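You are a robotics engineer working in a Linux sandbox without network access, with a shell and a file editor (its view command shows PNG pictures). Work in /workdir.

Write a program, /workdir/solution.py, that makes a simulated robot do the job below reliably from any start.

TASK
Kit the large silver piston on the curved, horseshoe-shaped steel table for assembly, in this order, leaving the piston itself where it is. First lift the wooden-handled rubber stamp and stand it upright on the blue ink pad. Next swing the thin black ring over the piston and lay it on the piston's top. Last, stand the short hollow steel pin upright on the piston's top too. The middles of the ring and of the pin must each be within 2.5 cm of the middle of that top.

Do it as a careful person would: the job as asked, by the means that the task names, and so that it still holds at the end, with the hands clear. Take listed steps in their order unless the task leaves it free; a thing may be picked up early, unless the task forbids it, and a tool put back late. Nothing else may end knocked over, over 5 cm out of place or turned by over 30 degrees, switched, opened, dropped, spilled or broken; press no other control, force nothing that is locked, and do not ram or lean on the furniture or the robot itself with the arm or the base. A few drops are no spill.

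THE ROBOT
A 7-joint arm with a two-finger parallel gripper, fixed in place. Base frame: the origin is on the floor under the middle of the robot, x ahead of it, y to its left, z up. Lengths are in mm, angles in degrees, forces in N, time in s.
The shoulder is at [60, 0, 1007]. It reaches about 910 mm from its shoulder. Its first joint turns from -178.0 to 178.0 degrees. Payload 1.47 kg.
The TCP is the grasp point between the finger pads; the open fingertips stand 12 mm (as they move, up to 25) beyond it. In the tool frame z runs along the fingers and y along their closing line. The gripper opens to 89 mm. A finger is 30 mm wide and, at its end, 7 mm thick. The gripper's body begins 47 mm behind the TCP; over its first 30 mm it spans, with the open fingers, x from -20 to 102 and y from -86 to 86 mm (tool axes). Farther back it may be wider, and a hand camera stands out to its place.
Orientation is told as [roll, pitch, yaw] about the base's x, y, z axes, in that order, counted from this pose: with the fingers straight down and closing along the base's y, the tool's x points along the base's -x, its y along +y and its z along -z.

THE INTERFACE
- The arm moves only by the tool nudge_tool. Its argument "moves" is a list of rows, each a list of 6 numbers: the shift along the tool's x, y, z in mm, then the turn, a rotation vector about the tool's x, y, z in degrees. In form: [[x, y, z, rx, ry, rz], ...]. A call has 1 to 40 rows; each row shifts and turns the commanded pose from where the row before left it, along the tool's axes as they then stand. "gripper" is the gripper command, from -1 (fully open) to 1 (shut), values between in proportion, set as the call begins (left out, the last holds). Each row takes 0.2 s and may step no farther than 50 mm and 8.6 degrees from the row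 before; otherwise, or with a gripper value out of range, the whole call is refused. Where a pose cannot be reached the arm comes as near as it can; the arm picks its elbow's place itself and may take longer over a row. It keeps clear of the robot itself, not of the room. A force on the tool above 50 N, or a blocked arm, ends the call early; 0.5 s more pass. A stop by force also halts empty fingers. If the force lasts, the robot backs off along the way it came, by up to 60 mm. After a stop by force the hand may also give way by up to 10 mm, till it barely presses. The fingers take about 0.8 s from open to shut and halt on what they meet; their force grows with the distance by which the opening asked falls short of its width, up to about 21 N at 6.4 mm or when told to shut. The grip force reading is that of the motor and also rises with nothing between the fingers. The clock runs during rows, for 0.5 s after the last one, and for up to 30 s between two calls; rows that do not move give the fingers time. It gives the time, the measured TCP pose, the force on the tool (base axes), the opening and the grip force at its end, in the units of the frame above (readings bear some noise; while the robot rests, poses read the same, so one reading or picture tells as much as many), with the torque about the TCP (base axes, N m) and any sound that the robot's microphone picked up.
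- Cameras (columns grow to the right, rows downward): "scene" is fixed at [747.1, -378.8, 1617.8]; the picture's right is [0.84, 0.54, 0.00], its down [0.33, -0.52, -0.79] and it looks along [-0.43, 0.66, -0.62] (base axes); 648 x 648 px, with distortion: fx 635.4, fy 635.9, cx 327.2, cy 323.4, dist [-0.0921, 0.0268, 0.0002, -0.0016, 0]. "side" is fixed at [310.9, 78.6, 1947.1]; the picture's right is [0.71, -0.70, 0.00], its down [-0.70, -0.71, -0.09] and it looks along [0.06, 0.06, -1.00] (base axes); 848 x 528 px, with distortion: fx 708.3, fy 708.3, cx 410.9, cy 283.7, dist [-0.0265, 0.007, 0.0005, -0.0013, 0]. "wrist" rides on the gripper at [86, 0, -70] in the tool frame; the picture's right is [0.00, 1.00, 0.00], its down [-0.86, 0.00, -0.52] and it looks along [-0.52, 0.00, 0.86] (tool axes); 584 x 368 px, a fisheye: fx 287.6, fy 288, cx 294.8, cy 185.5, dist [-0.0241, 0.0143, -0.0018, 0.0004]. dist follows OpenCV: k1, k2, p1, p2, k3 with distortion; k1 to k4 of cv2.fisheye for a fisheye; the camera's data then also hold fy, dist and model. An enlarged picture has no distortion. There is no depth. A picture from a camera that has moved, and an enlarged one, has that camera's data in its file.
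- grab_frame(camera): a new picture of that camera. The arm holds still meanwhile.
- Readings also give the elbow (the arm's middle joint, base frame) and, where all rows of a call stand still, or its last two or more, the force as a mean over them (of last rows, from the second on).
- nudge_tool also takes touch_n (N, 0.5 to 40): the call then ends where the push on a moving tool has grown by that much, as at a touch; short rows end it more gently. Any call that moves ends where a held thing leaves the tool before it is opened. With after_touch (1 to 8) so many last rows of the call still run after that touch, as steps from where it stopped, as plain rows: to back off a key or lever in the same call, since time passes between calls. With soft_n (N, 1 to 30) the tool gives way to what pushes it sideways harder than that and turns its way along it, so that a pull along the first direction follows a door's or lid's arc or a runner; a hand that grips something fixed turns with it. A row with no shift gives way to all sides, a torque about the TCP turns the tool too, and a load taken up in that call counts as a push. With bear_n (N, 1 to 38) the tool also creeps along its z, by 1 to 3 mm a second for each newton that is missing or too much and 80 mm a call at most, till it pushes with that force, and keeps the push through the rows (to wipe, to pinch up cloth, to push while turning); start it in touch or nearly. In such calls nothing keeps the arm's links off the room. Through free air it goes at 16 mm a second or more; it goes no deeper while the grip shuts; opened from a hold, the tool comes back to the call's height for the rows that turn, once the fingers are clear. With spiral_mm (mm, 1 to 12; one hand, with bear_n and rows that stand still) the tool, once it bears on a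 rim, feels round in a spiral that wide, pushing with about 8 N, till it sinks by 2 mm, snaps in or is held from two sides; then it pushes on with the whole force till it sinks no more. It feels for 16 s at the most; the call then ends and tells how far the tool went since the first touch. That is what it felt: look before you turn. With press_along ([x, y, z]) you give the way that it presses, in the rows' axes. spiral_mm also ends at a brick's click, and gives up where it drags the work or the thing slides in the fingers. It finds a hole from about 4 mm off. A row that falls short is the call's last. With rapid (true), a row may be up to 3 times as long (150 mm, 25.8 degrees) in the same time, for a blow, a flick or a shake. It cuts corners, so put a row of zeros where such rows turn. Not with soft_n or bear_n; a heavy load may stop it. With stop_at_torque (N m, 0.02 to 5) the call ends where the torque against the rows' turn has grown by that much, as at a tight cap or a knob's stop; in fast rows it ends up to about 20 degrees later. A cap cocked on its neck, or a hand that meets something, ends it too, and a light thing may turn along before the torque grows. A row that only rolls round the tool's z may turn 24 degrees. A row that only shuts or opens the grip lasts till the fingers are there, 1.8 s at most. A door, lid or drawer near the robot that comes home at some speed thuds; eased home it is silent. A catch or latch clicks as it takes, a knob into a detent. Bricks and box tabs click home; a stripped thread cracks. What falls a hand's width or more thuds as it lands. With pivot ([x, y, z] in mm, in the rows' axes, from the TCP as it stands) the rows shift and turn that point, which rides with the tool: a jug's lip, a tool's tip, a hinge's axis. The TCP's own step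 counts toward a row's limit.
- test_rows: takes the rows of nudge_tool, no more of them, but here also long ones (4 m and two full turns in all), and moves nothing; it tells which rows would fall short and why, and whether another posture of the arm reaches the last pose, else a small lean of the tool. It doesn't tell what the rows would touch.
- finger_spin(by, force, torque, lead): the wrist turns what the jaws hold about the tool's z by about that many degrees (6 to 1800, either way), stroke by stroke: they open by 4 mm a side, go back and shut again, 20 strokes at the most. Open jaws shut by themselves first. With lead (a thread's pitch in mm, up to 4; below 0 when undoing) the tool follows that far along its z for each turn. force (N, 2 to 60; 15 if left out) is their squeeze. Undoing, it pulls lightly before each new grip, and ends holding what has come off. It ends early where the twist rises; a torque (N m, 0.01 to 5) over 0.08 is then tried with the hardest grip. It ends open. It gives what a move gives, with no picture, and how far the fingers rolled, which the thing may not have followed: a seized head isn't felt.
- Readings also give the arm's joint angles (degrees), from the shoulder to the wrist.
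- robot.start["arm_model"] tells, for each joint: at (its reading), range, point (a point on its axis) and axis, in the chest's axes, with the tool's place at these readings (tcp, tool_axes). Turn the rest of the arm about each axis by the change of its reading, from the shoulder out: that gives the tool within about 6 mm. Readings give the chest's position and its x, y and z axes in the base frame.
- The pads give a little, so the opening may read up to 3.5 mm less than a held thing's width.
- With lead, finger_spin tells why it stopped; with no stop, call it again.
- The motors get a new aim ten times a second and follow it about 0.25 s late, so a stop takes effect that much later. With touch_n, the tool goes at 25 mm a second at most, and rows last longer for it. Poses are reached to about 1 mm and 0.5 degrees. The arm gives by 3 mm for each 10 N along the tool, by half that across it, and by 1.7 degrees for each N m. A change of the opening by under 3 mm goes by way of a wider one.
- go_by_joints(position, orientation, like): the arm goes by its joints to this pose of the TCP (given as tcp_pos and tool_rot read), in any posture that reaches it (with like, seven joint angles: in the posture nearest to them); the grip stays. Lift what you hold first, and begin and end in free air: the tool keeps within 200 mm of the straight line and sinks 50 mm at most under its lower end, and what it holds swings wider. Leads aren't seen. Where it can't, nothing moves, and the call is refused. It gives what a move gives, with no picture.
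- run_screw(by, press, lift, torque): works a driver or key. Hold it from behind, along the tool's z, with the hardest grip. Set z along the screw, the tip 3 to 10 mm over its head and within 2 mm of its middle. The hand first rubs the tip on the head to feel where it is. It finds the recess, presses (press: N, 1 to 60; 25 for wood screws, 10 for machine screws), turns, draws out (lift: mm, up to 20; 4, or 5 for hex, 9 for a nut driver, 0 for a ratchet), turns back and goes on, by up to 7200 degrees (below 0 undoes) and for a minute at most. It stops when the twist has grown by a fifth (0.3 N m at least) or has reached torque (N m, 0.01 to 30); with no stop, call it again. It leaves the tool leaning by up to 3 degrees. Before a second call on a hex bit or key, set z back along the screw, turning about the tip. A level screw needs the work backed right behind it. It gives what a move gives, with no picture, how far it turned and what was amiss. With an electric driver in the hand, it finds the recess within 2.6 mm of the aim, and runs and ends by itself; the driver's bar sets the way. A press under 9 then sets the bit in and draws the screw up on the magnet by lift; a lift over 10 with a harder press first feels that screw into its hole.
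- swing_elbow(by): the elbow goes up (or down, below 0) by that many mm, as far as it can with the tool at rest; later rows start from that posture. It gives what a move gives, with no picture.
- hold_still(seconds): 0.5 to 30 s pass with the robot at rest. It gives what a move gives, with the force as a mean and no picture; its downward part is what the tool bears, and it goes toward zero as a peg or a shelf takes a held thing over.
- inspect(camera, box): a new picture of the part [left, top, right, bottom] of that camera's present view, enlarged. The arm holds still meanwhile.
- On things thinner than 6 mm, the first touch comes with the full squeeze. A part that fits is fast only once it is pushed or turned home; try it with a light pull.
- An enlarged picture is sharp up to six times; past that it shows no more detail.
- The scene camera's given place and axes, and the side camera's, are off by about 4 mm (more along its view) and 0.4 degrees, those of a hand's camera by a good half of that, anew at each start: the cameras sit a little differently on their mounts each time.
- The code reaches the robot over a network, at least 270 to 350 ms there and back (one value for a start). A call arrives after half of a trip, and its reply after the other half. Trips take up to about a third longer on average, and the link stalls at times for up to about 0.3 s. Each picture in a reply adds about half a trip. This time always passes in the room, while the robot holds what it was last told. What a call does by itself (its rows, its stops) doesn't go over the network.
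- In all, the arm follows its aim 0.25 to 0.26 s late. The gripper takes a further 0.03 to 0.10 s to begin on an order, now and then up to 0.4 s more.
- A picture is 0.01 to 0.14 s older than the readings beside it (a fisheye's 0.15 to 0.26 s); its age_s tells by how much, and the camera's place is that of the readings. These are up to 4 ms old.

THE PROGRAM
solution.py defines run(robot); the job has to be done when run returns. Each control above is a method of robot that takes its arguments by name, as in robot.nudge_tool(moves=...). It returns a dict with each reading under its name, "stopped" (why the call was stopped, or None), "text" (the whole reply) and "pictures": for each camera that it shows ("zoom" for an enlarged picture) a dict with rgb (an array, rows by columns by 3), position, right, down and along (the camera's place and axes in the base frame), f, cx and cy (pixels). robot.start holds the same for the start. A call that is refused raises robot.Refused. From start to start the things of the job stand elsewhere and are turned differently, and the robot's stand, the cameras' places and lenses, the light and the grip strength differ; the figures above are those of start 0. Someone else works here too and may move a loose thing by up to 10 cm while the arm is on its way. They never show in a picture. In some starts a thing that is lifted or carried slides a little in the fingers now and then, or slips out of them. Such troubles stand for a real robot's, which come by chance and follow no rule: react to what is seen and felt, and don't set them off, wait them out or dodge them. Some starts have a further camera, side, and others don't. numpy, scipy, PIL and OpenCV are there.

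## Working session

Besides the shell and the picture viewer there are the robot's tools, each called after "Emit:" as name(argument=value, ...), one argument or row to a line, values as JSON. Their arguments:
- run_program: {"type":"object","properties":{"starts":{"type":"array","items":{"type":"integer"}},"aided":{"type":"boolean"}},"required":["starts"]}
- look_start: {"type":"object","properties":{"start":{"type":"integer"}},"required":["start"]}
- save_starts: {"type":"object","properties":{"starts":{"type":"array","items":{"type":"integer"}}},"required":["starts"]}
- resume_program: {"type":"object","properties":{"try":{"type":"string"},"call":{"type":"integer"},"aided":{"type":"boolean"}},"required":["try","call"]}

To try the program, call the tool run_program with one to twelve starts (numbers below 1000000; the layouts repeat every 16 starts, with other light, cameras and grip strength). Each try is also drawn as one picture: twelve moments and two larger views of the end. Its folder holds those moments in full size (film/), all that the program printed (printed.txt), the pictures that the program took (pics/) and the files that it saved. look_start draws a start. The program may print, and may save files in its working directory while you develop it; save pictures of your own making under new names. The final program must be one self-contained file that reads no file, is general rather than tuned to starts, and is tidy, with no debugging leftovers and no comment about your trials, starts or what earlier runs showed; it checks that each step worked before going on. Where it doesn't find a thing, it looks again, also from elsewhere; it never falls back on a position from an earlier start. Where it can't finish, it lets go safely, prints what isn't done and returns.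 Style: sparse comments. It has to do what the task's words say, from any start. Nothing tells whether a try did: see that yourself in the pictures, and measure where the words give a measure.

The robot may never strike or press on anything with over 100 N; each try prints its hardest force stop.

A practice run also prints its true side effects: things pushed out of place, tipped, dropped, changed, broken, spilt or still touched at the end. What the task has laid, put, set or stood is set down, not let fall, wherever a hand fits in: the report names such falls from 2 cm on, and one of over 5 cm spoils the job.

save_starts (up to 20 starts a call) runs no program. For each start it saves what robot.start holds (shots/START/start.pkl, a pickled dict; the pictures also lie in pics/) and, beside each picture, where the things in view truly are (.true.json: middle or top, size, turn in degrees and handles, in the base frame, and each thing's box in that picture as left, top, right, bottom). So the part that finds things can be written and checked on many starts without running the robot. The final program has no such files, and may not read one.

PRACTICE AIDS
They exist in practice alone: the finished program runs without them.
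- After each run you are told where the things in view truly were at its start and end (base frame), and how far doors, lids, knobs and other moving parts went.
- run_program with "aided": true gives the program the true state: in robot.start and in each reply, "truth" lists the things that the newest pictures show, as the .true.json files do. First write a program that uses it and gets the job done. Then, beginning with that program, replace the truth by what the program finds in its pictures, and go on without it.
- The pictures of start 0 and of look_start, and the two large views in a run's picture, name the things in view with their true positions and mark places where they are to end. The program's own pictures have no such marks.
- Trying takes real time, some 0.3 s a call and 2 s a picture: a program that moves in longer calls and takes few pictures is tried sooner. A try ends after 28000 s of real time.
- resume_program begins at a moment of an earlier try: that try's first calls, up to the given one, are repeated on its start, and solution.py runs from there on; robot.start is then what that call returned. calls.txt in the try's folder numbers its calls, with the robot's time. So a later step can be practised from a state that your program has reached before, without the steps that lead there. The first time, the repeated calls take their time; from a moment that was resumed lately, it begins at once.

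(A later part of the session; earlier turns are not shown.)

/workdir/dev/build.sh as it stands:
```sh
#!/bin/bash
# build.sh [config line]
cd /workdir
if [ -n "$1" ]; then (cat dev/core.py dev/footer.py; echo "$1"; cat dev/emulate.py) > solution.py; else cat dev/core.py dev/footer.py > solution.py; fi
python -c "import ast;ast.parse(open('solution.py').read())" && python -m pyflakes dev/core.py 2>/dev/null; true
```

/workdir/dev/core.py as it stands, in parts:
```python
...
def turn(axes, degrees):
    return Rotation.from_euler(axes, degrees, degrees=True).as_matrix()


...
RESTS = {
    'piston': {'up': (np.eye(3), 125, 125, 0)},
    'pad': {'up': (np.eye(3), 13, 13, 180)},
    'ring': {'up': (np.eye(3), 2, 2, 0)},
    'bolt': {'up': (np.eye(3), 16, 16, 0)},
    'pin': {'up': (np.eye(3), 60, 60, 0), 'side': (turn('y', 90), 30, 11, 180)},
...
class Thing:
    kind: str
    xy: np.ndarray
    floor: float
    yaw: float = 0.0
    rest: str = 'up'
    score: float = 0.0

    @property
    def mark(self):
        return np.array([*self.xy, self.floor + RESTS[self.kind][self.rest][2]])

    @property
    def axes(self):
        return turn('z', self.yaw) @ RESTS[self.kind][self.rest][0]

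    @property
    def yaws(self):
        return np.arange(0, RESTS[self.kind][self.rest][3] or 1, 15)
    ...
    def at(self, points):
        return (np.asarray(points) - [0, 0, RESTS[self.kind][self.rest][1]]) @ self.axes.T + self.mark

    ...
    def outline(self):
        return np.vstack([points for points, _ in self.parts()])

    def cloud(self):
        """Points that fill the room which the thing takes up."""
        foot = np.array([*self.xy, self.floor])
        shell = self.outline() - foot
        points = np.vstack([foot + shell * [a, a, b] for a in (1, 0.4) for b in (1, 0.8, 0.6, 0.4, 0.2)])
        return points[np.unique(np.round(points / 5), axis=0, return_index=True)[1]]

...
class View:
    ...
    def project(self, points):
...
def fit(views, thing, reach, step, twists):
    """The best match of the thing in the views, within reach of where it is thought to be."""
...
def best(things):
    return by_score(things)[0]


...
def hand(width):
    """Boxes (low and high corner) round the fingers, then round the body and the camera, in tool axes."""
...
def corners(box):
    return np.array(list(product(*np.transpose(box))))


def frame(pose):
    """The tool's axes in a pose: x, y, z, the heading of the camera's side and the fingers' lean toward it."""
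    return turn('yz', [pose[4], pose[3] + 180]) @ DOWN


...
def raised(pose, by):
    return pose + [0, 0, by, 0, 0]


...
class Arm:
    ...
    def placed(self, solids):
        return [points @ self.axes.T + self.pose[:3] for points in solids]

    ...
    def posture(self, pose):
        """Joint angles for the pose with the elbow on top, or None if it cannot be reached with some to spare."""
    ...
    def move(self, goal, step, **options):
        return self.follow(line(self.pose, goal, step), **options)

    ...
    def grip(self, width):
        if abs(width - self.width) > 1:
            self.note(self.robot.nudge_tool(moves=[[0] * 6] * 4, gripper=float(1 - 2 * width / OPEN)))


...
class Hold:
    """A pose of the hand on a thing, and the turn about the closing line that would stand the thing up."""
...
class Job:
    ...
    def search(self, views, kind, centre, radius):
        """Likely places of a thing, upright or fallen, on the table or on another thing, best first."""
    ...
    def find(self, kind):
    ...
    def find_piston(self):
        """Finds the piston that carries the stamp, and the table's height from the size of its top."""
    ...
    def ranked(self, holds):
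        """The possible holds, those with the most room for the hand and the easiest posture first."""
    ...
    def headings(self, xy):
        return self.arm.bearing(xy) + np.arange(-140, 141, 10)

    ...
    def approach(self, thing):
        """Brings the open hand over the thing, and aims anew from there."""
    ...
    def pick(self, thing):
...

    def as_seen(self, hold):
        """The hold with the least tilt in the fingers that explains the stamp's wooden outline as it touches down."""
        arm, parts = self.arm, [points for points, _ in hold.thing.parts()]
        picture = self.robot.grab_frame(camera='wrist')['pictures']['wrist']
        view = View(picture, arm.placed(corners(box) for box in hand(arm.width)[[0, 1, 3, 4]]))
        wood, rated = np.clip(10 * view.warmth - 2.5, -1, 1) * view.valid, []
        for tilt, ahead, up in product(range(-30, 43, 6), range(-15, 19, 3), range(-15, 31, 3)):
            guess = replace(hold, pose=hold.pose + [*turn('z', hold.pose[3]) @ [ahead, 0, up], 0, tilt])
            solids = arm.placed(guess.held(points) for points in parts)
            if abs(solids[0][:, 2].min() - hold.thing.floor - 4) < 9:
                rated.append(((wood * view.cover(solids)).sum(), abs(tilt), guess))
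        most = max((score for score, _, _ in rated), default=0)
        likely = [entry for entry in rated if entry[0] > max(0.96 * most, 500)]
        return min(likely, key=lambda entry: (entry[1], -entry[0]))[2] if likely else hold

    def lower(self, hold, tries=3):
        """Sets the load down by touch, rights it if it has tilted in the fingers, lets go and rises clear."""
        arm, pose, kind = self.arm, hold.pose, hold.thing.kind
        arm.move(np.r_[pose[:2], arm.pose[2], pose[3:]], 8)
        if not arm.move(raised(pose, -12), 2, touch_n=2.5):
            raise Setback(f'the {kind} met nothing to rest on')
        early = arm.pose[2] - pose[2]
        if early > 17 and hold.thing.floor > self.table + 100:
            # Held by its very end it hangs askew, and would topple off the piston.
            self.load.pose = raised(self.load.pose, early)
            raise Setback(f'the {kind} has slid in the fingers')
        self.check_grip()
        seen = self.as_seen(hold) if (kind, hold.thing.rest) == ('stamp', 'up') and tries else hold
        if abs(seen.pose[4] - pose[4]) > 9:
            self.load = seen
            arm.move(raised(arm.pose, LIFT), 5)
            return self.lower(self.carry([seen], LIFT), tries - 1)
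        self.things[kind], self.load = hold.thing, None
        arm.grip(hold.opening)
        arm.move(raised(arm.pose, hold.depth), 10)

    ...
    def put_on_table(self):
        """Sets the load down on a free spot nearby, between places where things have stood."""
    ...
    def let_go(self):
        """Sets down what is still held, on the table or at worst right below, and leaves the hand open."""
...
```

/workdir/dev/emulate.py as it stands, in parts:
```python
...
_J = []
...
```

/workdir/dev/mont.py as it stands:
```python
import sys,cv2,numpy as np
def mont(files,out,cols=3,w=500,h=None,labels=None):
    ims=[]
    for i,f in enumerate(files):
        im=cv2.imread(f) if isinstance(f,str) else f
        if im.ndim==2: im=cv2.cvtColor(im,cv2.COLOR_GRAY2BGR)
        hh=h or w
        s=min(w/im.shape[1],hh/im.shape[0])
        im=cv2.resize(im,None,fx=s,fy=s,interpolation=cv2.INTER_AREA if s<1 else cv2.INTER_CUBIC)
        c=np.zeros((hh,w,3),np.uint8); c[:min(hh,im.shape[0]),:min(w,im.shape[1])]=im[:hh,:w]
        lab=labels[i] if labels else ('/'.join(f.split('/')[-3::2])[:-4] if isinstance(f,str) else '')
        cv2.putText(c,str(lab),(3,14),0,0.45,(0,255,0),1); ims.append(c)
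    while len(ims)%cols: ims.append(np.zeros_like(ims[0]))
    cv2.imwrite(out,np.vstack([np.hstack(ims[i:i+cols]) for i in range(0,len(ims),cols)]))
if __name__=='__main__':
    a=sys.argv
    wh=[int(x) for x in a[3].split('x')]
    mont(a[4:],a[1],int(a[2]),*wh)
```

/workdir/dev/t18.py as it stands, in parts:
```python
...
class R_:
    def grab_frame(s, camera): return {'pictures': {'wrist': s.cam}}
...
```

View /workdir/view/b213.png

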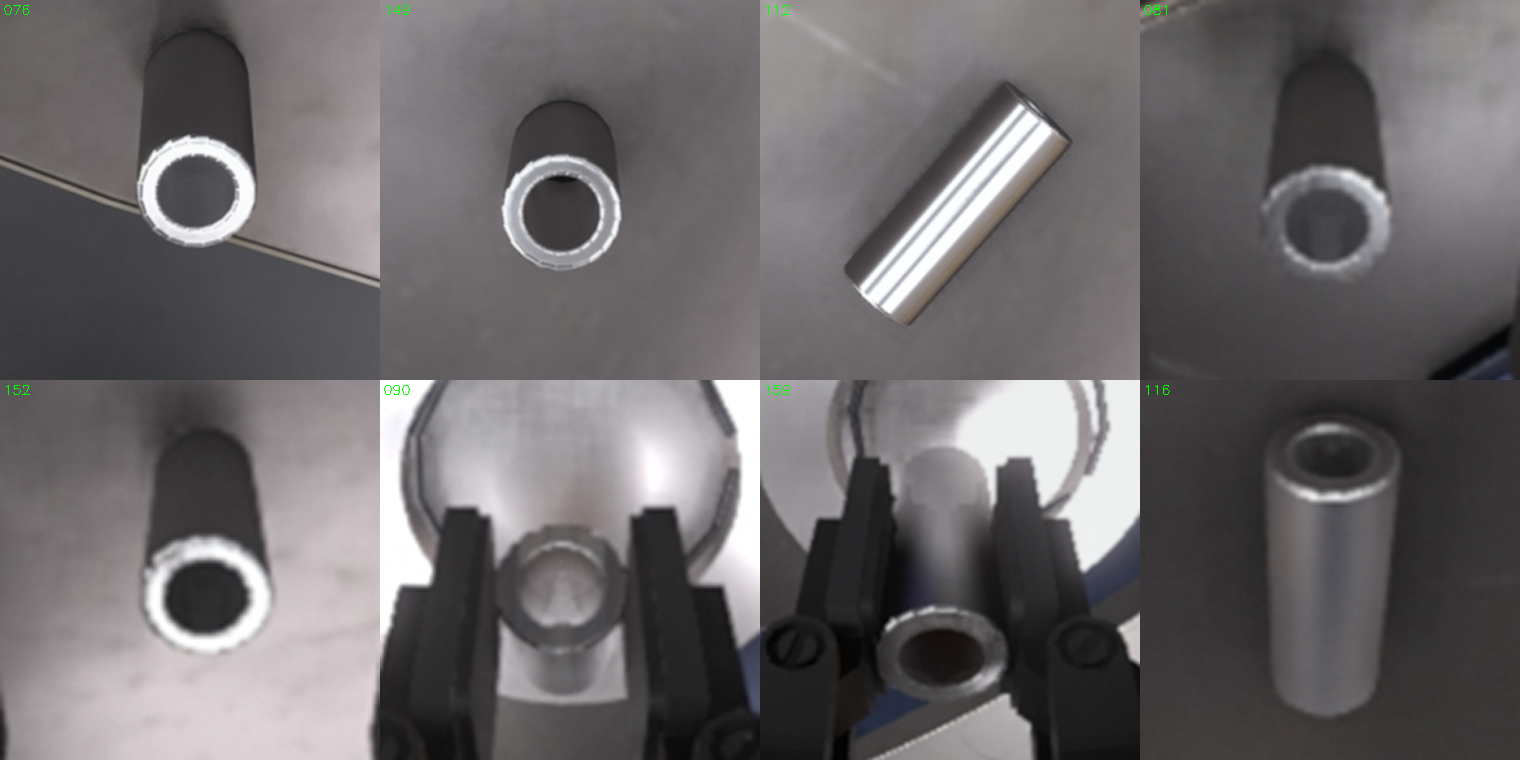

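```bash
cd /workdir && python - <<'EOF'
import glob, re
for f in sorted(glob.glob('runs/*/out.txt')):
    t = open(f).read()
    if 'EMULATED' in t: continue
    w = None; rot = None; last = None
    for l in t.split('\n'):
        m = re.search(r'#(\d+) .* t[\d.]+ (\[.*?\]) (\[.*?\]) F.* w([\d.]+)/', l)
        if m: w = float(m.group(4)); n = m.group(1); rot = m.group(3)
        m = re.search(r'TRUE (piston pin|rubber stamp) (\[.*?\]) yaw \S+ tilt (\S+) rel (\[.*\])', l)
        if m and w and w < 32 and w > 5:
            rel = eval(m.group(4)); tilt = float(m.group(3))
            nominal = -12 if 'pin' in m.group(1) else -17
            if abs(rel[0]) < 40 and abs(rel[1]) < 40 and (rel[2] < nominal - 4 or 4 < tilt < 70):
                key = (m.group(1), round(rel[2] / 3), round(tilt / 3))
                if key != last: print(f.split('/')[1], n, m.group(1)[-5:], 'tilt', tilt, rel, 'w', w, rot)
                last = key
EOF
```

```text
012_start1 63 n pin tilt 1.0 [-3.8, -0.6, -21.0] w 22.0 [0.2, 11.6, -174.9]
013_start16 22 stamp tilt 3.0 [-0.2, -0.8, -24.7] w 28.5 [0.1, 12.1, -169.1]
013_start16 24 stamp tilt 12.0 [0.4, 4.0, -24.3] w 27.9 [0.1, 11.9, 7.1]
013_start16 27 stamp tilt 14.0 [1.4, 5.6, -25.2] w 27.8 [0.1, 11.9, 7.0]
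013_start16 94 n pin tilt 0.0 [0.7, 0.9, -43.1] w 21.4 [0.2, 24.1, 25.5]
013_start16 98 n pin tilt 0.0 [-0.4, -1.0, -44.0] w 21.4 [0.1, 23.8, -129.0]
013_start17 22 stamp tilt 3.0 [-0.2, -0.9, -21.1] w 28.6 [0.0, 11.9, -169.0]
013_start17 39 stamp tilt 2.0 [-11.7, 3.8, -28.5] w 28.3 [-0.2, -35.2, 154.7]
013_start17 41 stamp tilt 2.0 [-11.9, 4.5, -28.4] w 28.3 [0.3, -34.9, 153.9]
013_start17 55 stamp tilt 1.0 [0.4, 0.0, -21.9] w 28.4 [0.1, 11.7, -175.2]
013_start17 98 n pin tilt 0.0 [-0.2, 0.5, -22.4] w 22.1 [-0.1, 24.4, 115.6]
013_start17 99 n pin tilt 1.0 [-0.5, 0.4, -22.8] w 22.1 [-0.3, 23.9, 115.6]
013_start17 102 n pin tilt 1.0 [-0.7, -0.1, -22.4] w 22.1 [0.1, 23.9, 151.2]
013_start17 103 n pin tilt 1.0 [-0.6, -0.1, -22.6] w 22.1 [0.1, 23.9, 151.2]
013_start21 82 n pin tilt 1.0 [0.6, -0.8, -16.4] w 21.9 [0.2, 24.2, 129.8]
013_start21 86 n pin tilt 0.0 [0.3, -0.4, -16.5] w 21.9 [-0.1, 23.8, 150.0]
013_start23 24 stamp tilt 5.0 [-0.2, -1.8, -19.1] w 28.3 [0.1, 11.9, -176.6]
013_start23 27 stamp tilt 5.0 [0.4, -1.2, -19.8] w 28.3 [0.0, 11.8, -176.1]
013_start23 81 n pin tilt 1.0 [-0.2, -0.4, -45.5] w 21.5 [0.1, 12.2, -171.3]
013_start23 82 n pin tilt 0.0 [-0.9, 0.6, -47.7] w 21.5 [0.1, 11.6, 150.7]
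013_start26 66 n pin tilt 0.0 [-0.6, 2.9, -16.5] w 21.5 [0.3, 24.0, 106.8]
013_start26 67 n pin tilt 0.0 [-2.8, -0.2, -16.4] w 21.5 [0.1, 24.3, -170.2]
013_start26 70 n pin tilt 0.0 [-3.0, -0.7, -16.6] w 21.5 [0.1, 24.1, -170.2]
013_start27 65 n pin tilt 0.0 [1.8, 0.2, -21.5] w 21.7 [-0.1, 23.7, 4.1]
013_start30 65 n pin tilt 1.0 [0.9, 0.2, -47.4] w 22.2 [0.1, 24.2, 19.6]
013_start30 66 n pin tilt 4.0 [-0.3, 2.9, -47.4] w 22.2 [-0.2, 24.0, 94.0]
013_start31 23 stamp tilt 5.0 [1.7, -1.6, -18.4] w 27.9 [0.2, 11.8, -168.6]
013_start31 65 n pin tilt 0.0 [0.2, -0.7, -20.5] w 21.7 [0.0, 12.1, 133.6]
014_start32 21 stamp tilt 2.0 [0.8, -0.5, -24.9] w 28.5 [0.1, 12.3, -169.2]
014_start32 23 stamp tilt 32.0 [-6.0, -11.6, -21.3] w 28.5 [0.2, -19.9, -122.5]
014_start33 23 stamp tilt 19.0 [7.2, 3.0, -14.5] w 28.5 [0.3, 30.9, -151.3]
014_start34 23 stamp tilt 20.0 [-1.5, 3.9, -14.6] w 27.7 [-0.3, -7.8, 152.3]
014_start35 23 stamp tilt 16.0 [3.0, 1.0, -19.7] w 28.5 [-0.2, 28.0, -171.6]
014_start36 23 stamp tilt 16.0 [5.9, 0.2, -13.8] w 28.2 [0.1, 27.2, -170.1]
014_start37 23 stamp tilt 33.0 [11.6, 0.9, -14.0] w 28.5 [-0.2, 45.4, -172.9]
014_start38 23 stamp tilt 21.0 [0.7, 0.6, -15.1] w 28.4 [-0.2, 33.2, -173.6]
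014_start39 23 stamp tilt 26.0 [7.8, 0.8, -18.1] w 28.4 [0.0, 37.6, -170.9]
018_start46 23 stamp tilt 1.0 [0.4, 1.2, -22.1] w 28.8 [-0.2, 13.6, 94.2]
018_start46 24 stamp tilt 8.0 [0.6, -3.9, -20.5] w 28.0 [-0.1, 14.1, -10.5]
018_start48 66 n pin tilt 0.0 [2.1, -1.7, -24.0] w 21.8 [0.0, 24.0, 136.6]
018_start48 67 n pin tilt 0.0 [2.4, -1.5, -26.6] w 21.8 [-0.1, 24.0, 151.1]
018_start48 107 n pin tilt 90.0 [12.2, 9.1, -18.2] w 21.9 [-0.2, 37.9, -143.0]
018_start48 127 n pin tilt 179.0 [1.5, -16.6, -21.2] w 21.9 [0.2, -35.2, -83.9]
018_start50 22 stamp tilt 6.0 [3.0, 0.2, -10.2] w 28.3 [0.1, 11.8, -170.3]
018_start50 24 stamp tilt 3.0 [0.6, 0.4, -22.2] w 28.3 [-0.1, 11.9, 143.0]
019_start46 24 stamp tilt 6.0 [1.7, 2.3, -18.3] w 28.0 [0.2, 14.3, -10.2]
019_start46 107 n pin tilt 1.0 [1.5, 0.3, -28.5] w 21.7 [-0.5, 24.1, 18.8]
019_start46 125 n pin tilt 0.0 [6.9, -6.6, -17.8] w 22.1 [-0.2, -23.8, -43.2]
019_start48 22 stamp tilt 2.0 [5.6, 0.4, -25.2] w 28.6 [-0.1, 12.0, -169.1]
019_start48 23 stamp tilt 8.0 [-5.0, 2.8, -23.6] w 27.4 [-0.1, 12.1, 1.7]
019_start48 67 n pin tilt 12.0 [-9.4, 5.0, -33.2] w 21.6 [0.0, 24.3, 151.1]
019_start48 90 n pin tilt 3.0 [-4.7, 0.0, -48.2] w 21.6 [-0.1, 11.6, -168.8]
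019_start54 22 stamp tilt 1.0 [-2.7, -0.5, -21.6] w 28.4 [0.0, 12.0, -169.4]
019_start55 23 stamp tilt 8.0 [2.2, -2.9, -14.7] w 28.0 [-0.2, 11.8, -176.0]
019_start55 64 n pin tilt 0.0 [2.0, 2.2, -24.8] w 22.0 [0.0, 11.9, -130.9]
019_start56 23 stamp tilt 1.0 [-5.7, -0.9, -22.1] w 28.4 [-0.1, 13.9, -170.0]
019_start57 22 stamp tilt 2.0 [-4.8, -0.1, -22.8] w 28.5 [0.1, 14.3, -170.4]
019_start57 68 n pin tilt 0.0 [-5.5, -0.7, -17.7] w 21.9 [-0.3, 13.9, -172.6]
019_start59 23 stamp tilt 7.0 [-0.6, -2.2, -18.2] w 28.3 [0.1, 11.9, 153.0]
019_start59 69 n pin tilt 0.0 [-1.8, -0.1, -16.5] w 21.7 [0.0, 23.9, -179.3]
019_start60 23 stamp tilt 0.0 [3.4, 0.0, -21.1] w 28.1 [-0.3, 12.3, -170.4]
019_start60 24 stamp tilt 14.0 [14.4, 4.6, -45.4] w 25.6 [-0.1, 12.5, -1.4]
019_start60 64 stamp tilt 1.0 [-12.4, 2.8, -30.5] w 28.0 [0.3, -34.9, 168.3]
019_start60 140 n pin tilt 1.0 [-0.8, 0.1, -21.0] w 22.1 [0.0, 11.9, -19.3]
019_start61 23 stamp tilt 1.0 [1.7, 0.3, -24.3] w 28.0 [0.3, 11.6, -170.3]
019_start61 26 stamp tilt 2.0 [0.2, -2.0, -25.0] w 28.0 [0.2, 12.1, 108.4]
021_start68 24 stamp tilt 26.0 [19.7, 2.1, -19.1] w 27.7 [-0.4, 11.7, 0.3]
021_start68 28 stamp tilt 25.0 [16.3, 11.1, -18.7] w 27.7 [-0.3, 11.7, 29.5]
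021_start69 24 stamp tilt 5.0 [-2.4, 2.3, -19.6] w 28.5 [0.0, 11.9, 171.7]
021_start69 27 stamp tilt 5.0 [-2.0, 2.6, -19.4] w 28.5 [0.0, 11.9, 171.7]
021_start69 86 n pin tilt 1.0 [-2.1, 1.3, -17.4] w 21.7 [-0.1, 12.1, 149.7]
026_start68 23 stamp tilt 5.0 [-5.1, -0.8, -12.0] w 27.6 [-0.2, 38.0, -170.4]
026_start68 25 stamp tilt 31.0 [-9.3, -1.3, -8.2] w 27.6 [0.1, 11.9, -169.6]
026_start68 26 stamp tilt 26.0 [9.1, 0.1, -9.1] w 27.6 [0.1, 12.1, 0.1]
026_start70 24 stamp tilt 18.0 [-6.4, -0.8, -19.6] w 28.4 [0.1, 12.0, -169.4]
026_start70 29 stamp tilt 18.0 [5.3, 3.1, -19.2] w 28.4 [0.0, 12.0, 32.4]
026_start70 32 stamp tilt 6.0 [1.6, 0.8, -20.9] w 28.4 [0.3, 23.9, 32.8]
026_start71 23 stamp tilt 1.0 [-3.0, -0.1, -22.1] w 28.2 [0.1, 37.8, -169.2]
026_start71 24 stamp tilt 26.0 [-12.6, -2.2, -18.9] w 28.2 [-0.3, 12.0, -169.5]
026_start71 31 stamp tilt 8.0 [-5.1, 2.7, -20.9] w 28.2 [-0.4, 30.1, 151.2]
026_start72 25 stamp tilt 27.0 [-12.7, -3.5, -17.4] w 28.6 [0.0, 11.8, -170.1]
026_start72 32 stamp tilt 4.0 [-3.9, 2.0, -21.5] w 28.6 [0.0, 36.0, 139.4]
026_start73 23 stamp tilt 3.0 [-5.4, -1.7, -25.1] w 28.5 [-0.4, 29.8, -170.6]
026_start73 25 stamp tilt 18.0 [-12.5, -3.8, -22.1] w 28.5 [0.3, 12.3, -169.8]
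026_start73 26 stamp tilt 18.0 [12.9, 0.9, -22.5] w 28.5 [0.0, 12.3, -1.0]
026_start73 27 stamp tilt 18.0 [13.3, 1.0, -22.1] w 28.5 [0.3, 11.8, -0.3]
026_start73 52 stamp tilt 1.0 [-0.9, 1.2, -24.9] w 29.0 [0.2, 30.0, 116.7]
026_start73 53 stamp tilt 18.0 [-4.2, 7.5, -23.7] w 29.0 [0.0, 12.2, 116.8]
026_start73 60 stamp tilt 6.0 [-1.2, 4.2, -24.8] w 29.0 [-0.3, 23.8, 99.3]
026_start74 23 stamp tilt 3.0 [-2.8, 0.3, -24.5] w 28.3 [-0.2, 29.6, -170.7]
026_start74 24 stamp tilt 1.0 [-2.0, -0.4, -34.8] w 28.5 [0.1, 30.0, -170.6]
026_start74 25 stamp tilt 9.0 [-12.0, -3.1, -49.9] w 27.5 [-0.1, 12.2, -170.1]
026_start74 46 stamp tilt 9.0 [3.5, -11.6, -17.3] w 28.4 [0.6, 68.4, 99.2]
029_start112 23 stamp tilt 6.0 [1.2, -1.9, -16.3] w 28.5 [0.1, 11.6, 0.1]
029_start112 27 stamp tilt 6.0 [1.2, -1.7, -16.5] w 28.5 [0.0, 12.3, 6.5]
029_start114 24 stamp tilt 5.0 [-1.6, -1.6, -19.4] w 28.8 [0.1, 11.8, 142.5]
029_start114 67 n pin tilt 0.0 [0.6, -0.2, -27.6] w 21.5 [-0.1, 12.1, -50.0]
029_start114 68 n pin tilt 0.0 [-1.1, -0.5, -29.2] w 21.5 [-0.1, 12.0, -170.3]
032_start32 22 stamp tilt 1.0 [0.8, -0.1, -22.5] w 28.5 [0.0, 12.4, -169.1]
032_start32 23 stamp tilt 3.0 [-0.9, 1.5, -22.3] w 28.5 [-0.1, 12.3, 1.1]
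032_start32 26 stamp tilt 3.0 [-0.2, 0.9, -22.7] w 28.5 [-0.3, 12.2, 7.0]
032_start32 27 stamp tilt 3.0 [-0.3, 1.0, -22.3] w 28.5 [0.2, 12.0, 7.1]
032_start35 23 stamp tilt 1.0 [-2.3, -0.3, -24.1] w 28.0 [0.2, 12.4, -170.0]
033_start32 22 stamp tilt 1.0 [0.9, 0.4, -27.6] w 28.3 [0.2, 11.9, -169.0]
033_start37 24 stamp tilt 8.0 [3.0, 3.3, -13.5] w 27.5 [-0.2, 11.8, 172.5]
033_start37 26 stamp tilt 8.0 [3.0, 2.3, -14.3] w 27.5 [0.3, 12.2, 171.6]
```

```bash
cd /workdir && cp dev/core.py dev/final_v2.py && python - <<'EOF'
s = open('dev/core.py').read()
def sub(old, new):
    global s
    assert s.count(old) == 1, old
    s = s.replace(old, new)
sub("""    score: float = 0.0

    @property
    def mark""", """    score: float = 0.0
    tilt: float = 0.0

    @property
    def mark""")
sub("return turn('z', self.yaw) @ RESTS[self.kind][self.rest][0]", "return turn('yz', [self.tilt, self.yaw]) @ RESTS[self.kind][self.rest][0]")
sub("""    def cloud(self):""", """    def tilted(self, toward, by):
        thing = replace(self, yaw=toward, tilt=by)
        return replace(thing, floor=2 * self.floor - thing.outline()[:, 2].min())

    def cloud(self):""")
sub('''    def as_seen(self, hold):
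        """The hold with the least tilt in the fingers that explains the stamp's wooden outline as it touches down."""
        arm, parts = self.arm, [points for points, _ in hold.thing.parts()]
        picture = self.robot.grab_frame(camera='wrist')['pictures']['wrist']
        view = View(picture, arm.placed(corners(box) for box in hand(arm.width)[[0, 1, 3, 4]]))
''', '''    def as_seen(self, hold):
        """The hold as the hand camera shows it while the load touches down."""
        arm, thing = self.arm, hold.thing
        if thing.rest != 'up' or thing.kind == 'ring' or (thing.kind == 'pin' and thing.floor > self.table):
            return hold
        picture = self.robot.grab_frame(camera='wrist')['pictures']['wrist']
        view = View(picture, arm.placed(corners(box) for box in hand(arm.width)[[0, 1, 3, 4]]))
        return (self.pin_hold if thing.kind == 'pin' else self.stamp_hold)(view, hold)

    def pin_hold(self, view, hold):
        here = self.arm.pose
        seen = best(fit([view], hold.thing.tilted(here[3], tilt), 15, 0.6, [0]) for tilt in range(-56, 57, 7))
        pose = here + [0, 0, 0, 0, seen.tilt]
        pose[:3] = hold.thing.mark + frame(pose) @ frame(here).T @ (here[:3] - seen.mark)
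        return replace(hold, pose=pose)

    def stamp_hold(self, view, hold):
        """The hold with the least tilt in the fingers that explains the stamp's wooden outline."""
        arm, parts = self.arm, [points for points, _ in hold.thing.parts()]
''')
sub("seen = self.as_seen(hold) if (kind, hold.thing.rest) == ('stamp', 'up') and tries else hold", "seen = self.as_seen(hold) if tries else hold")
open('dev/core.py', 'w').write(s)
EOF
python - <<'EOF'
import sys; sys.path.insert(0,'/workdir/dev')
from core import *
# sign check: a pin tilted by t, carried along by a hand whose lean grows by t, should come upright
t = Thing('pin', np.array([400., 100]), 945.).tilted(30, 25)
here = np.array([400, 100, 1010, 30, 24.]); pose = here + [0,0,0,0,25]
print(t.axes[:,2].round(2), (frame(pose) @ frame(here).T @ t.axes[:,2]).round(2), t.outline()[:,2].min(), t.mark)
EOF
cat >> dev/emulate.py <<'EOF'

if globals().get('_PINS'):
    import pickle as _pk
    _DATA = []
    _pin_hold = Job.pin_hold
    def _pin_hold2(self, view, hold):
        r = _pin_hold(self, view, hold)
        tr = [t for t in self.robot.hold_still(seconds=0.5).get('truth', []) + self.robot.grab_frame(camera='wrist')['truth'] if t['name'] == 'piston pin'][-1:]
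        _DATA.append(dict(cam=view.cam, pose=self.arm.pose.copy(), axes=self.arm.axes.copy(), width=self.arm.width, xy=hold.thing.xy, floor=hold.thing.floor, hold=hold.pose, truth=tr))
        _pk.dump(_DATA, open('pins.pkl', 'wb'))
        print('seen', round(r.pose[4] - self.arm.pose[4]), 'true', [t['tilt'] for t in tr], end='; '); return r
    Job.pin_hold = _pin_hold2
    def work(self):
        rng, arm = _J[1], self.arm
        self.find_piston()
        for kind in ('ring', 'pin', 'pad'): self.places.append(self.find(kind).xy)
        self.things['bolt'] = best(self.search(self.views, 'bolt', self.things['piston'].xy, 400))
        for k in range(_PINS):
            try:
                thing = self.find('pin')
                if thing.rest != 'up':
                    self.pick(thing); self.put_on_table(); continue
                hold = self.approach(thing)
                tilt = rng.choice([0, 1, 1, -1]) * rng.uniform(15, 42)
                pose = hold.pose + [0, 0, 0, 0, tilt]
                if arm.posture(pose) is None or pose[4] > 60: pose[4] = hold.pose[4] - abs(tilt) * 0.8
                tilt = pose[4] - hold.pose[4]
                pose[:3] = hold.thing.mark - frame(pose) @ [rng.uniform(-3, 3), 0, rng.uniform(8, 15)]
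                arm.move(raised(pose, 40), 8); arm.move(pose, 5, touch_n=4); arm.grip(0)
                del self.things['pin']
                self.load = replace(hold, pose=pose)
                arm.move(raised(pose, 20), 5); arm.move(np.r_[arm.pose[:4], hold.pose[4]], 6)
                low = (hold.thing.outline() - pose[:3]) @ frame(pose) @ frame(hold.pose)[2]
                self.load = replace(hold, pose=np.r_[hold.pose[:2], self.table - low.min(), hold.pose[3:]])
                print(f'\n[askew {tilt:.0f}]', end=' ')
                self.put_on_table()
            except Setback as e:
                print('!', str(e)[:30], end='; '); self.setbacks += 1; self.let_go()
        print(self.find('pin').rest)
    Job.work = work
EOF
dev/build.sh "_SEED=1; _KINDS=[]; _PINS=4"
```

```text
[0.37 0.21 0.91] [-0. -0.  1.] 945.0 [ 400.          100.         1003.73143532]
```

Emit:
run_program(
  starts=[35,36,37,39],
  aided=true,
)

```text
start 35: the program ran to its end; ended at 192 s after 110 calls; force stops 0; side effects: none; picture: runs/035_start35/film.png
truly, at the start (base frame, mm): rubber stamp middle [665.0, 105.0, 1103.0], turned 0.0 degrees; ink pad middle [229.0, 262.0, 951.0], turned -46.0 degrees; piston ring middle [442.0, 178.0, 947.0], turned 130.0 degrees; large piston middle [665.0, 105.0, 1007.0], turned 25.0 degrees; piston pin middle [376.0, 290.0, 975.0], turned 31.0 degrees
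truly, at the end (base frame, mm): rubber stamp middle [665.0, 105.0, 1103.0], turned 0.0 degrees; ink pad middle [229.0, 262.0, 951.0], turned -46.0 degrees; piston ring middle [442.0, 178.0, 947.0], turned 130.0 degrees; large piston middle [665.0, 105.0, 1007.0], turned 25.0 degrees; piston pin middle [374.0, 260.0, 975.0], turned -22.0 degrees

[askew 0] seen 0 true [1]; 
[askew 0] seen 0 true [1]; 
[askew 18] seen 28 true [18]; seen 7 true [11]; 
[askew 22] seen 35 true [22]; ! there is no way to set the loa; seen 0 true [11]; up
cpu 28 put_on_table:there is no way to set the load do

start 36: the program ran to its end; ended at 192 s after 108 calls; force stops 0; side effects: none; picture: runs/035_start36/film.png
truly, at the start (base frame, mm): rubber stamp middle [665.0, 105.0, 1103.0], turned 0.0 degrees; ink pad middle [178.0, 308.0, 951.0], turned -136.0 degrees; piston ring middle [506.0, 84.0, 947.0], turned 48.0 degrees; large piston middle [665.0, 105.0, 1007.0], turned 25.0 degrees; piston pin middle [357.0, 242.0, 975.0], turned 6.0 degrees
truly, at the end (base frame, mm): rubber stamp middle [665.0, 105.0, 1103.0], turned 0.0 degrees; ink pad middle [178.0, 308.0, 951.0], turned -136.0 degrees; piston ring middle [506.0, 84.0, 947.0], turned 48.0 degrees; large piston middle [665.0, 105.0, 1007.0], turned 25.0 degrees; piston pin middle [343.0, 229.0, 975.0], turned 6.0 degrees

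[askew 0] seen 0 true [1]; 
[askew 0] seen 0 true [0]; 
[askew -36] seen -56 true [37]; seen -56 true [19]; ! there is no way to set the loa; 
[askew 0] seen 0 true [0]; up
cpu 33 put_on_table:there is no way to set the load do; put_on_table:there is no way to set the load do

start 37: the program ran to its end; ended at 213 s after 104 calls; force stops 0; side effects: pin tipped; picture: runs/035_start37/film.png
truly, at the start (base frame, mm): rubber stamp middle [665.0, 105.0, 1103.0], turned 0.0 degrees; ink pad middle [176.0, 357.0, 951.0], turned 158.0 degrees; piston ring middle [416.0, 172.0, 947.0], turned -76.0 degrees; large piston middle [665.0, 105.0, 1007.0], turned 25.0 degrees; piston pin middle [153.0, 254.0, 975.0], turned 40.0 degrees; small piston middle [500.0, -310.0, 932.0], turned -10.0 degrees; parts scale middle [300.0, -380.0, 909.0], turned 0.0 degrees; small piston middle [615.0, -315.0, 932.0], turned -3.0 degrees
truly, at the end (base frame, mm): rubber stamp middle [665.0, 105.0, 1103.0], turned 0.0 degrees; ink pad middle [176.0, 357.0, 951.0], turned 158.0 degrees; piston ring middle [416.0, 172.0, 947.0], turned -76.0 degrees; large piston middle [665.0, 105.0, 1007.0], turned 25.0 degrees; piston pin middle [281.0, 233.0, 956.0], turned -143.0 degrees

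[askew -28] seen -28 true [28]; seen 0 true [1]; 
[askew 0] seen 0 true [1]; 
[askew 26] ! stopped in row 1: the held thi; side
cpu 37 put_on_table: 1: the held thing left the tool;

start 39: the program ran to its end; ended at 228 s after 125 calls; force stops 0; side effects: none; picture: runs/035_start39/film.png
truly, at the start (base frame, mm): rubber stamp middle [615.0, 105.0, 1103.0], turned 0.0 degrees; ink pad middle [100.0, 351.0, 951.0], turned -6.0 degrees; piston ring middle [426.0, 178.0, 947.0], turned -114.0 degrees; large piston middle [615.0, 105.0, 1007.0], turned 25.0 degrees; piston pin middle [320.0, 294.0, 975.0], turned -109.0 degrees
truly, at the end (base frame, mm): rubber stamp middle [615.0, 105.0, 1103.0], turned 0.0 degrees; ink pad middle [100.0, 351.0, 951.0], turned -6.0 degrees; piston ring middle [426.0, 178.0, 947.0], turned -114.0 degrees; large piston middle [615.0, 105.0, 1007.0], turned 25.0 degrees; piston pin middle [297.0, 276.0, 975.0], turned -108.0 degrees

[askew -33] seen -28 true [33]; seen -7 true [5]; 
[askew -25] seen -21 true [26]; seen 0 true [4]; 
[askew -31] seen -28 true [31]; seen 0 true [2]; 
[askew -35] seen -35 true [36]; seen 0 true [1]; up
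cpu 32
```

```bash
cd /workdir && cat > dev/t19.py <<'EOF'
import sys, glob, pickle; sys.path.insert(0,'/workdir/dev')
from core import *
from mont import mont
def load():
    for f in sorted(glob.glob('/workdir/runs/*/pins.pkl')):
        for i, d in enumerate(pickle.load(open(f, 'rb'))):
            if not d['truth']: continue
            t = d['truth'][0]; c = np.array(t['centre'], float); h = turn('z', d['pose'][3])[:2, 0]
            d['name'] = f.split('/')[-2][:3] + '_' + f.split('start')[-1].split('/')[0] + f'/{i}'
            tip_ = d['pose'][:3] + d['axes'] @ [0, 0, 17]
            d['true'] = t['tilt'] * (1 if (tip_[:2] - c[:2]) @ h > 0 else -1)
            th = Thing('pin', np.zeros(2), 945.).tilted(d['pose'][3], d['true'])
            th.xy = c[:2] - th.at([0, 0, 30])[:2]; d['th'] = th
            d['view'] = View(d['cam'], [corners(b) @ d['axes'].T + d['pose'][:3] for b in hand(d['width'])[[0, 1, 3, 4]]])
            yield d
if __name__ == '__main__':
    ims, labels = [], []
    for d in load():
        v = d['view']; up = Thing('pin', d['xy'], d['floor'])
        fits = [fit([v], up.tilted(d['pose'][3], t), 15, 0.6, [0]) for t in range(-56, 57, 7)]
        s = best(fits)
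        if abs(d['true']) < 4 and len(ims) > 1: continue
        im = cv2.resize(np.asarray(d['cam']['rgb'])[150:350, 195:395, ::-1], None, fx=2, fy=2, interpolation=cv2.INTER_CUBIC).copy()
        for th, col in ((s, (0, 0, 255)), (d['th'], (0, 255, 0))):
            for p, _ in th.parts()[:2]:
                for q in cv2.convexHull(((v.project(p) - [195, 150]) * 2).astype(np.int32))[::2, 0]: cv2.circle(im, tuple(map(int, q)), 1, col, -1)
        ims.append(im); labels.append(f"{d['name']} L{d['pose'][4]:.0f} t{d['true']:.0f} s{s.tilt} {s.score:.2f}")
    mont(ims[:15], '/workdir/view/pins.png', 5, 320, 320, labels)
EOF
python dev/t19.py
```

```text
(no output)
```

View /workdir/view/pins.png

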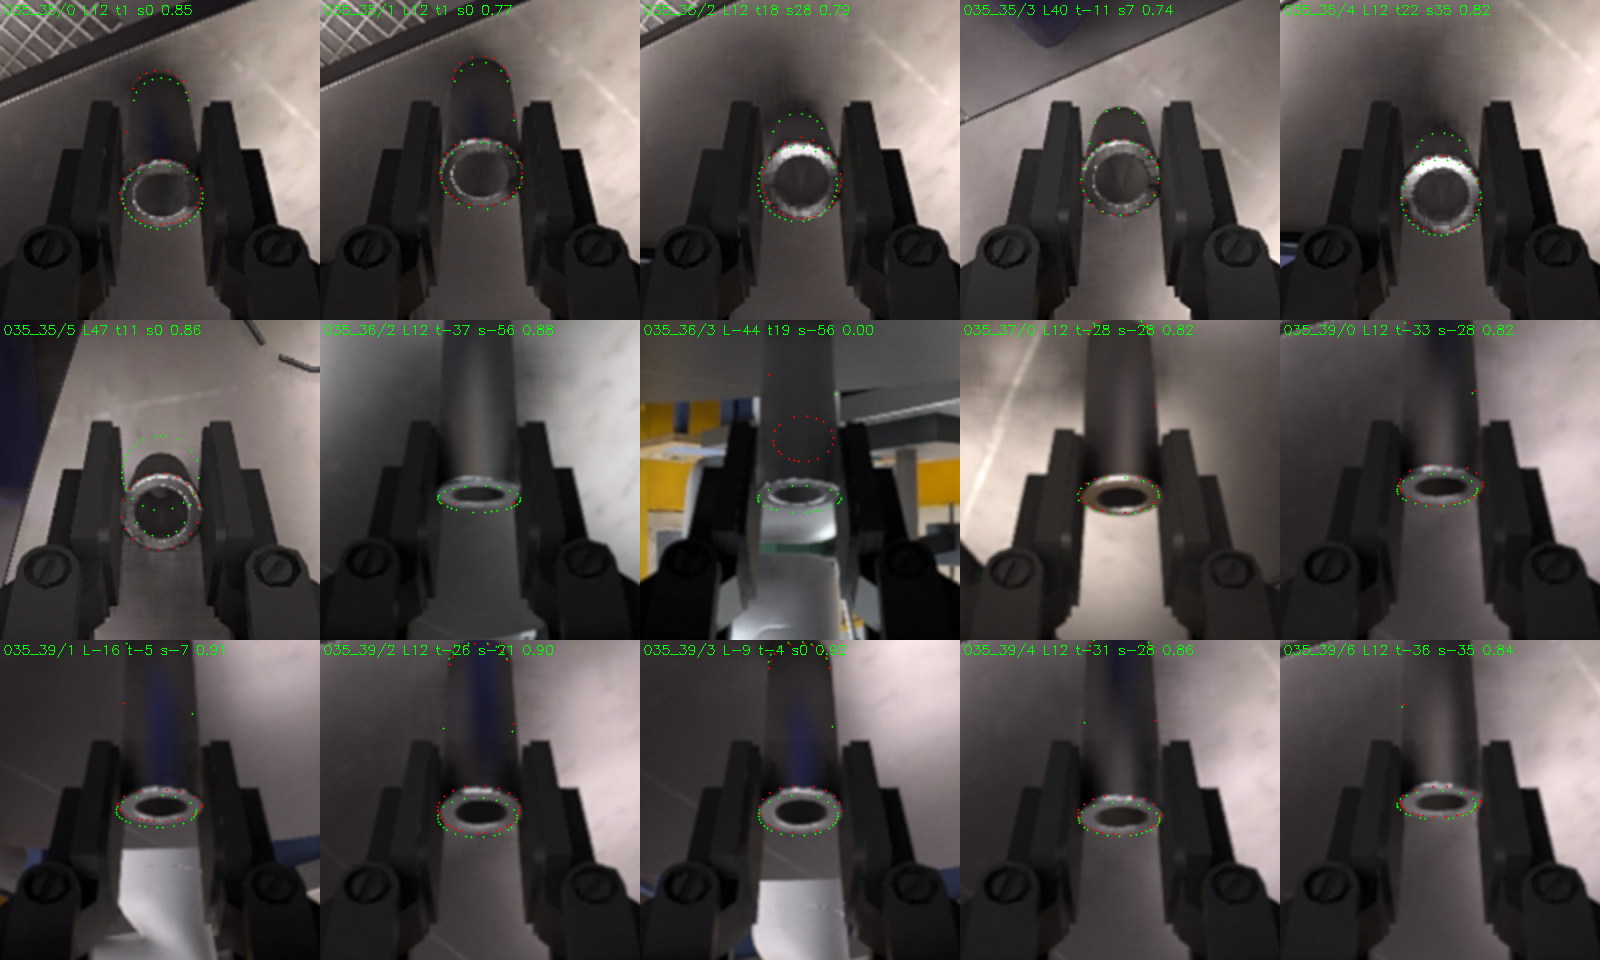

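```bash
cd /workdir && python - <<'EOF'
s = open('dev/emulate.py').read()
i = s.index("if globals().get('_PINS'):")
s = s[:i] + '''if globals().get('_PINS'):
    import pickle as _pk
    _DATA = []
    _pin_hold = Job.pin_hold
    def _pin_hold2(self, view, hold):
        r = _pin_hold(self, view, hold)
        z = self.robot.inspect(camera='wrist', box=[165, 80, 425, 340])
        tr = [t for t in z['truth'] if t['name'] == 'piston pin'][-1:]
        _DATA.append(dict(cam=view.cam if 'model' in view.cam else self.robot.grab_frame(camera='wrist')['pictures']['wrist'], zoom=z['pictures']['zoom'], pose=self.arm.pose.copy(), axes=self.arm.axes.copy(), width=self.arm.width, xy=hold.thing.xy, floor=hold.thing.floor, hold=hold.pose, truth=tr))
        _pk.dump(_DATA, open('pins.pkl', 'wb'))
        print('seen', round(r.pose[4] - self.arm.pose[4]), 'true', [t['tilt'] for t in tr], end='; '); return r
    Job.pin_hold = _pin_hold2
    def work(self):
        rng, arm = _J[1], self.arm
        self.find_piston()
        for kind in ('ring', 'pin', 'pad'): self.places.append(self.find(kind).xy)
        self.things['bolt'] = best(self.search(self.views, 'bolt', self.things['piston'].xy, 400))
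        for k in range(_PINS):
            try:
                thing = self.find('pin')
                if thing.rest != 'up':
                    self.pick(thing); self.put_on_table(); continue
                lean, tilt = rng.choice([12, 24]), rng.choice([1, 1, 1, -1]) * rng.uniform(8, 44)
                holds = [Hold(thing, np.array([*thing.at([0, 0, 62]), h, lean + tilt]), 22, 52) for h in self.headings(thing.xy)]
                holds = [h for h in holds if arm.posture(h.pose - [0, 0, -15, 0, tilt]) is not None]
                if not holds or not self.ranked(holds): continue
                grasps, self.grasps = self.grasps, lambda thing: holds
                try: hold = self.approach(thing)
                finally: self.grasps = grasps
                pose = hold.pose.copy(); hold = replace(hold, pose=np.r_[hold.thing.at([0, 0, 42]), pose[3], lean])
                pose[:3] = hold.thing.mark - frame(pose) @ [rng.uniform(-3, 3), 0, rng.uniform(8, 15)]
                arm.move(raised(pose, 40), 8); arm.move(pose, 5, touch_n=4); arm.grip(0)
                del self.things['pin']
                self.load = replace(hold, pose=pose)
                arm.move(raised(pose, 20), 5); arm.move(np.r_[arm.pose[:4], hold.pose[4]], 6)
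                low = (hold.thing.outline() - pose[:3]) @ frame(pose) @ frame(hold.pose)[2]
                self.load = replace(hold, pose=np.r_[hold.pose[:2], self.table - low.min(), hold.pose[3:]])
                print(f'[{tilt:.0f}]', end=' ')
                self.put_on_table()
            except Setback as e:
                print('!', str(e)[:30], end='; '); self.setbacks += 1; self.let_go()
        print(self.find('pin').rest)
    Job.work = work
'''
open('dev/emulate.py', 'w').write(s)
EOF
dev/build.sh "_SEED=2; _KINDS=[]; _PINS=6"
```

```text
(no output)
```

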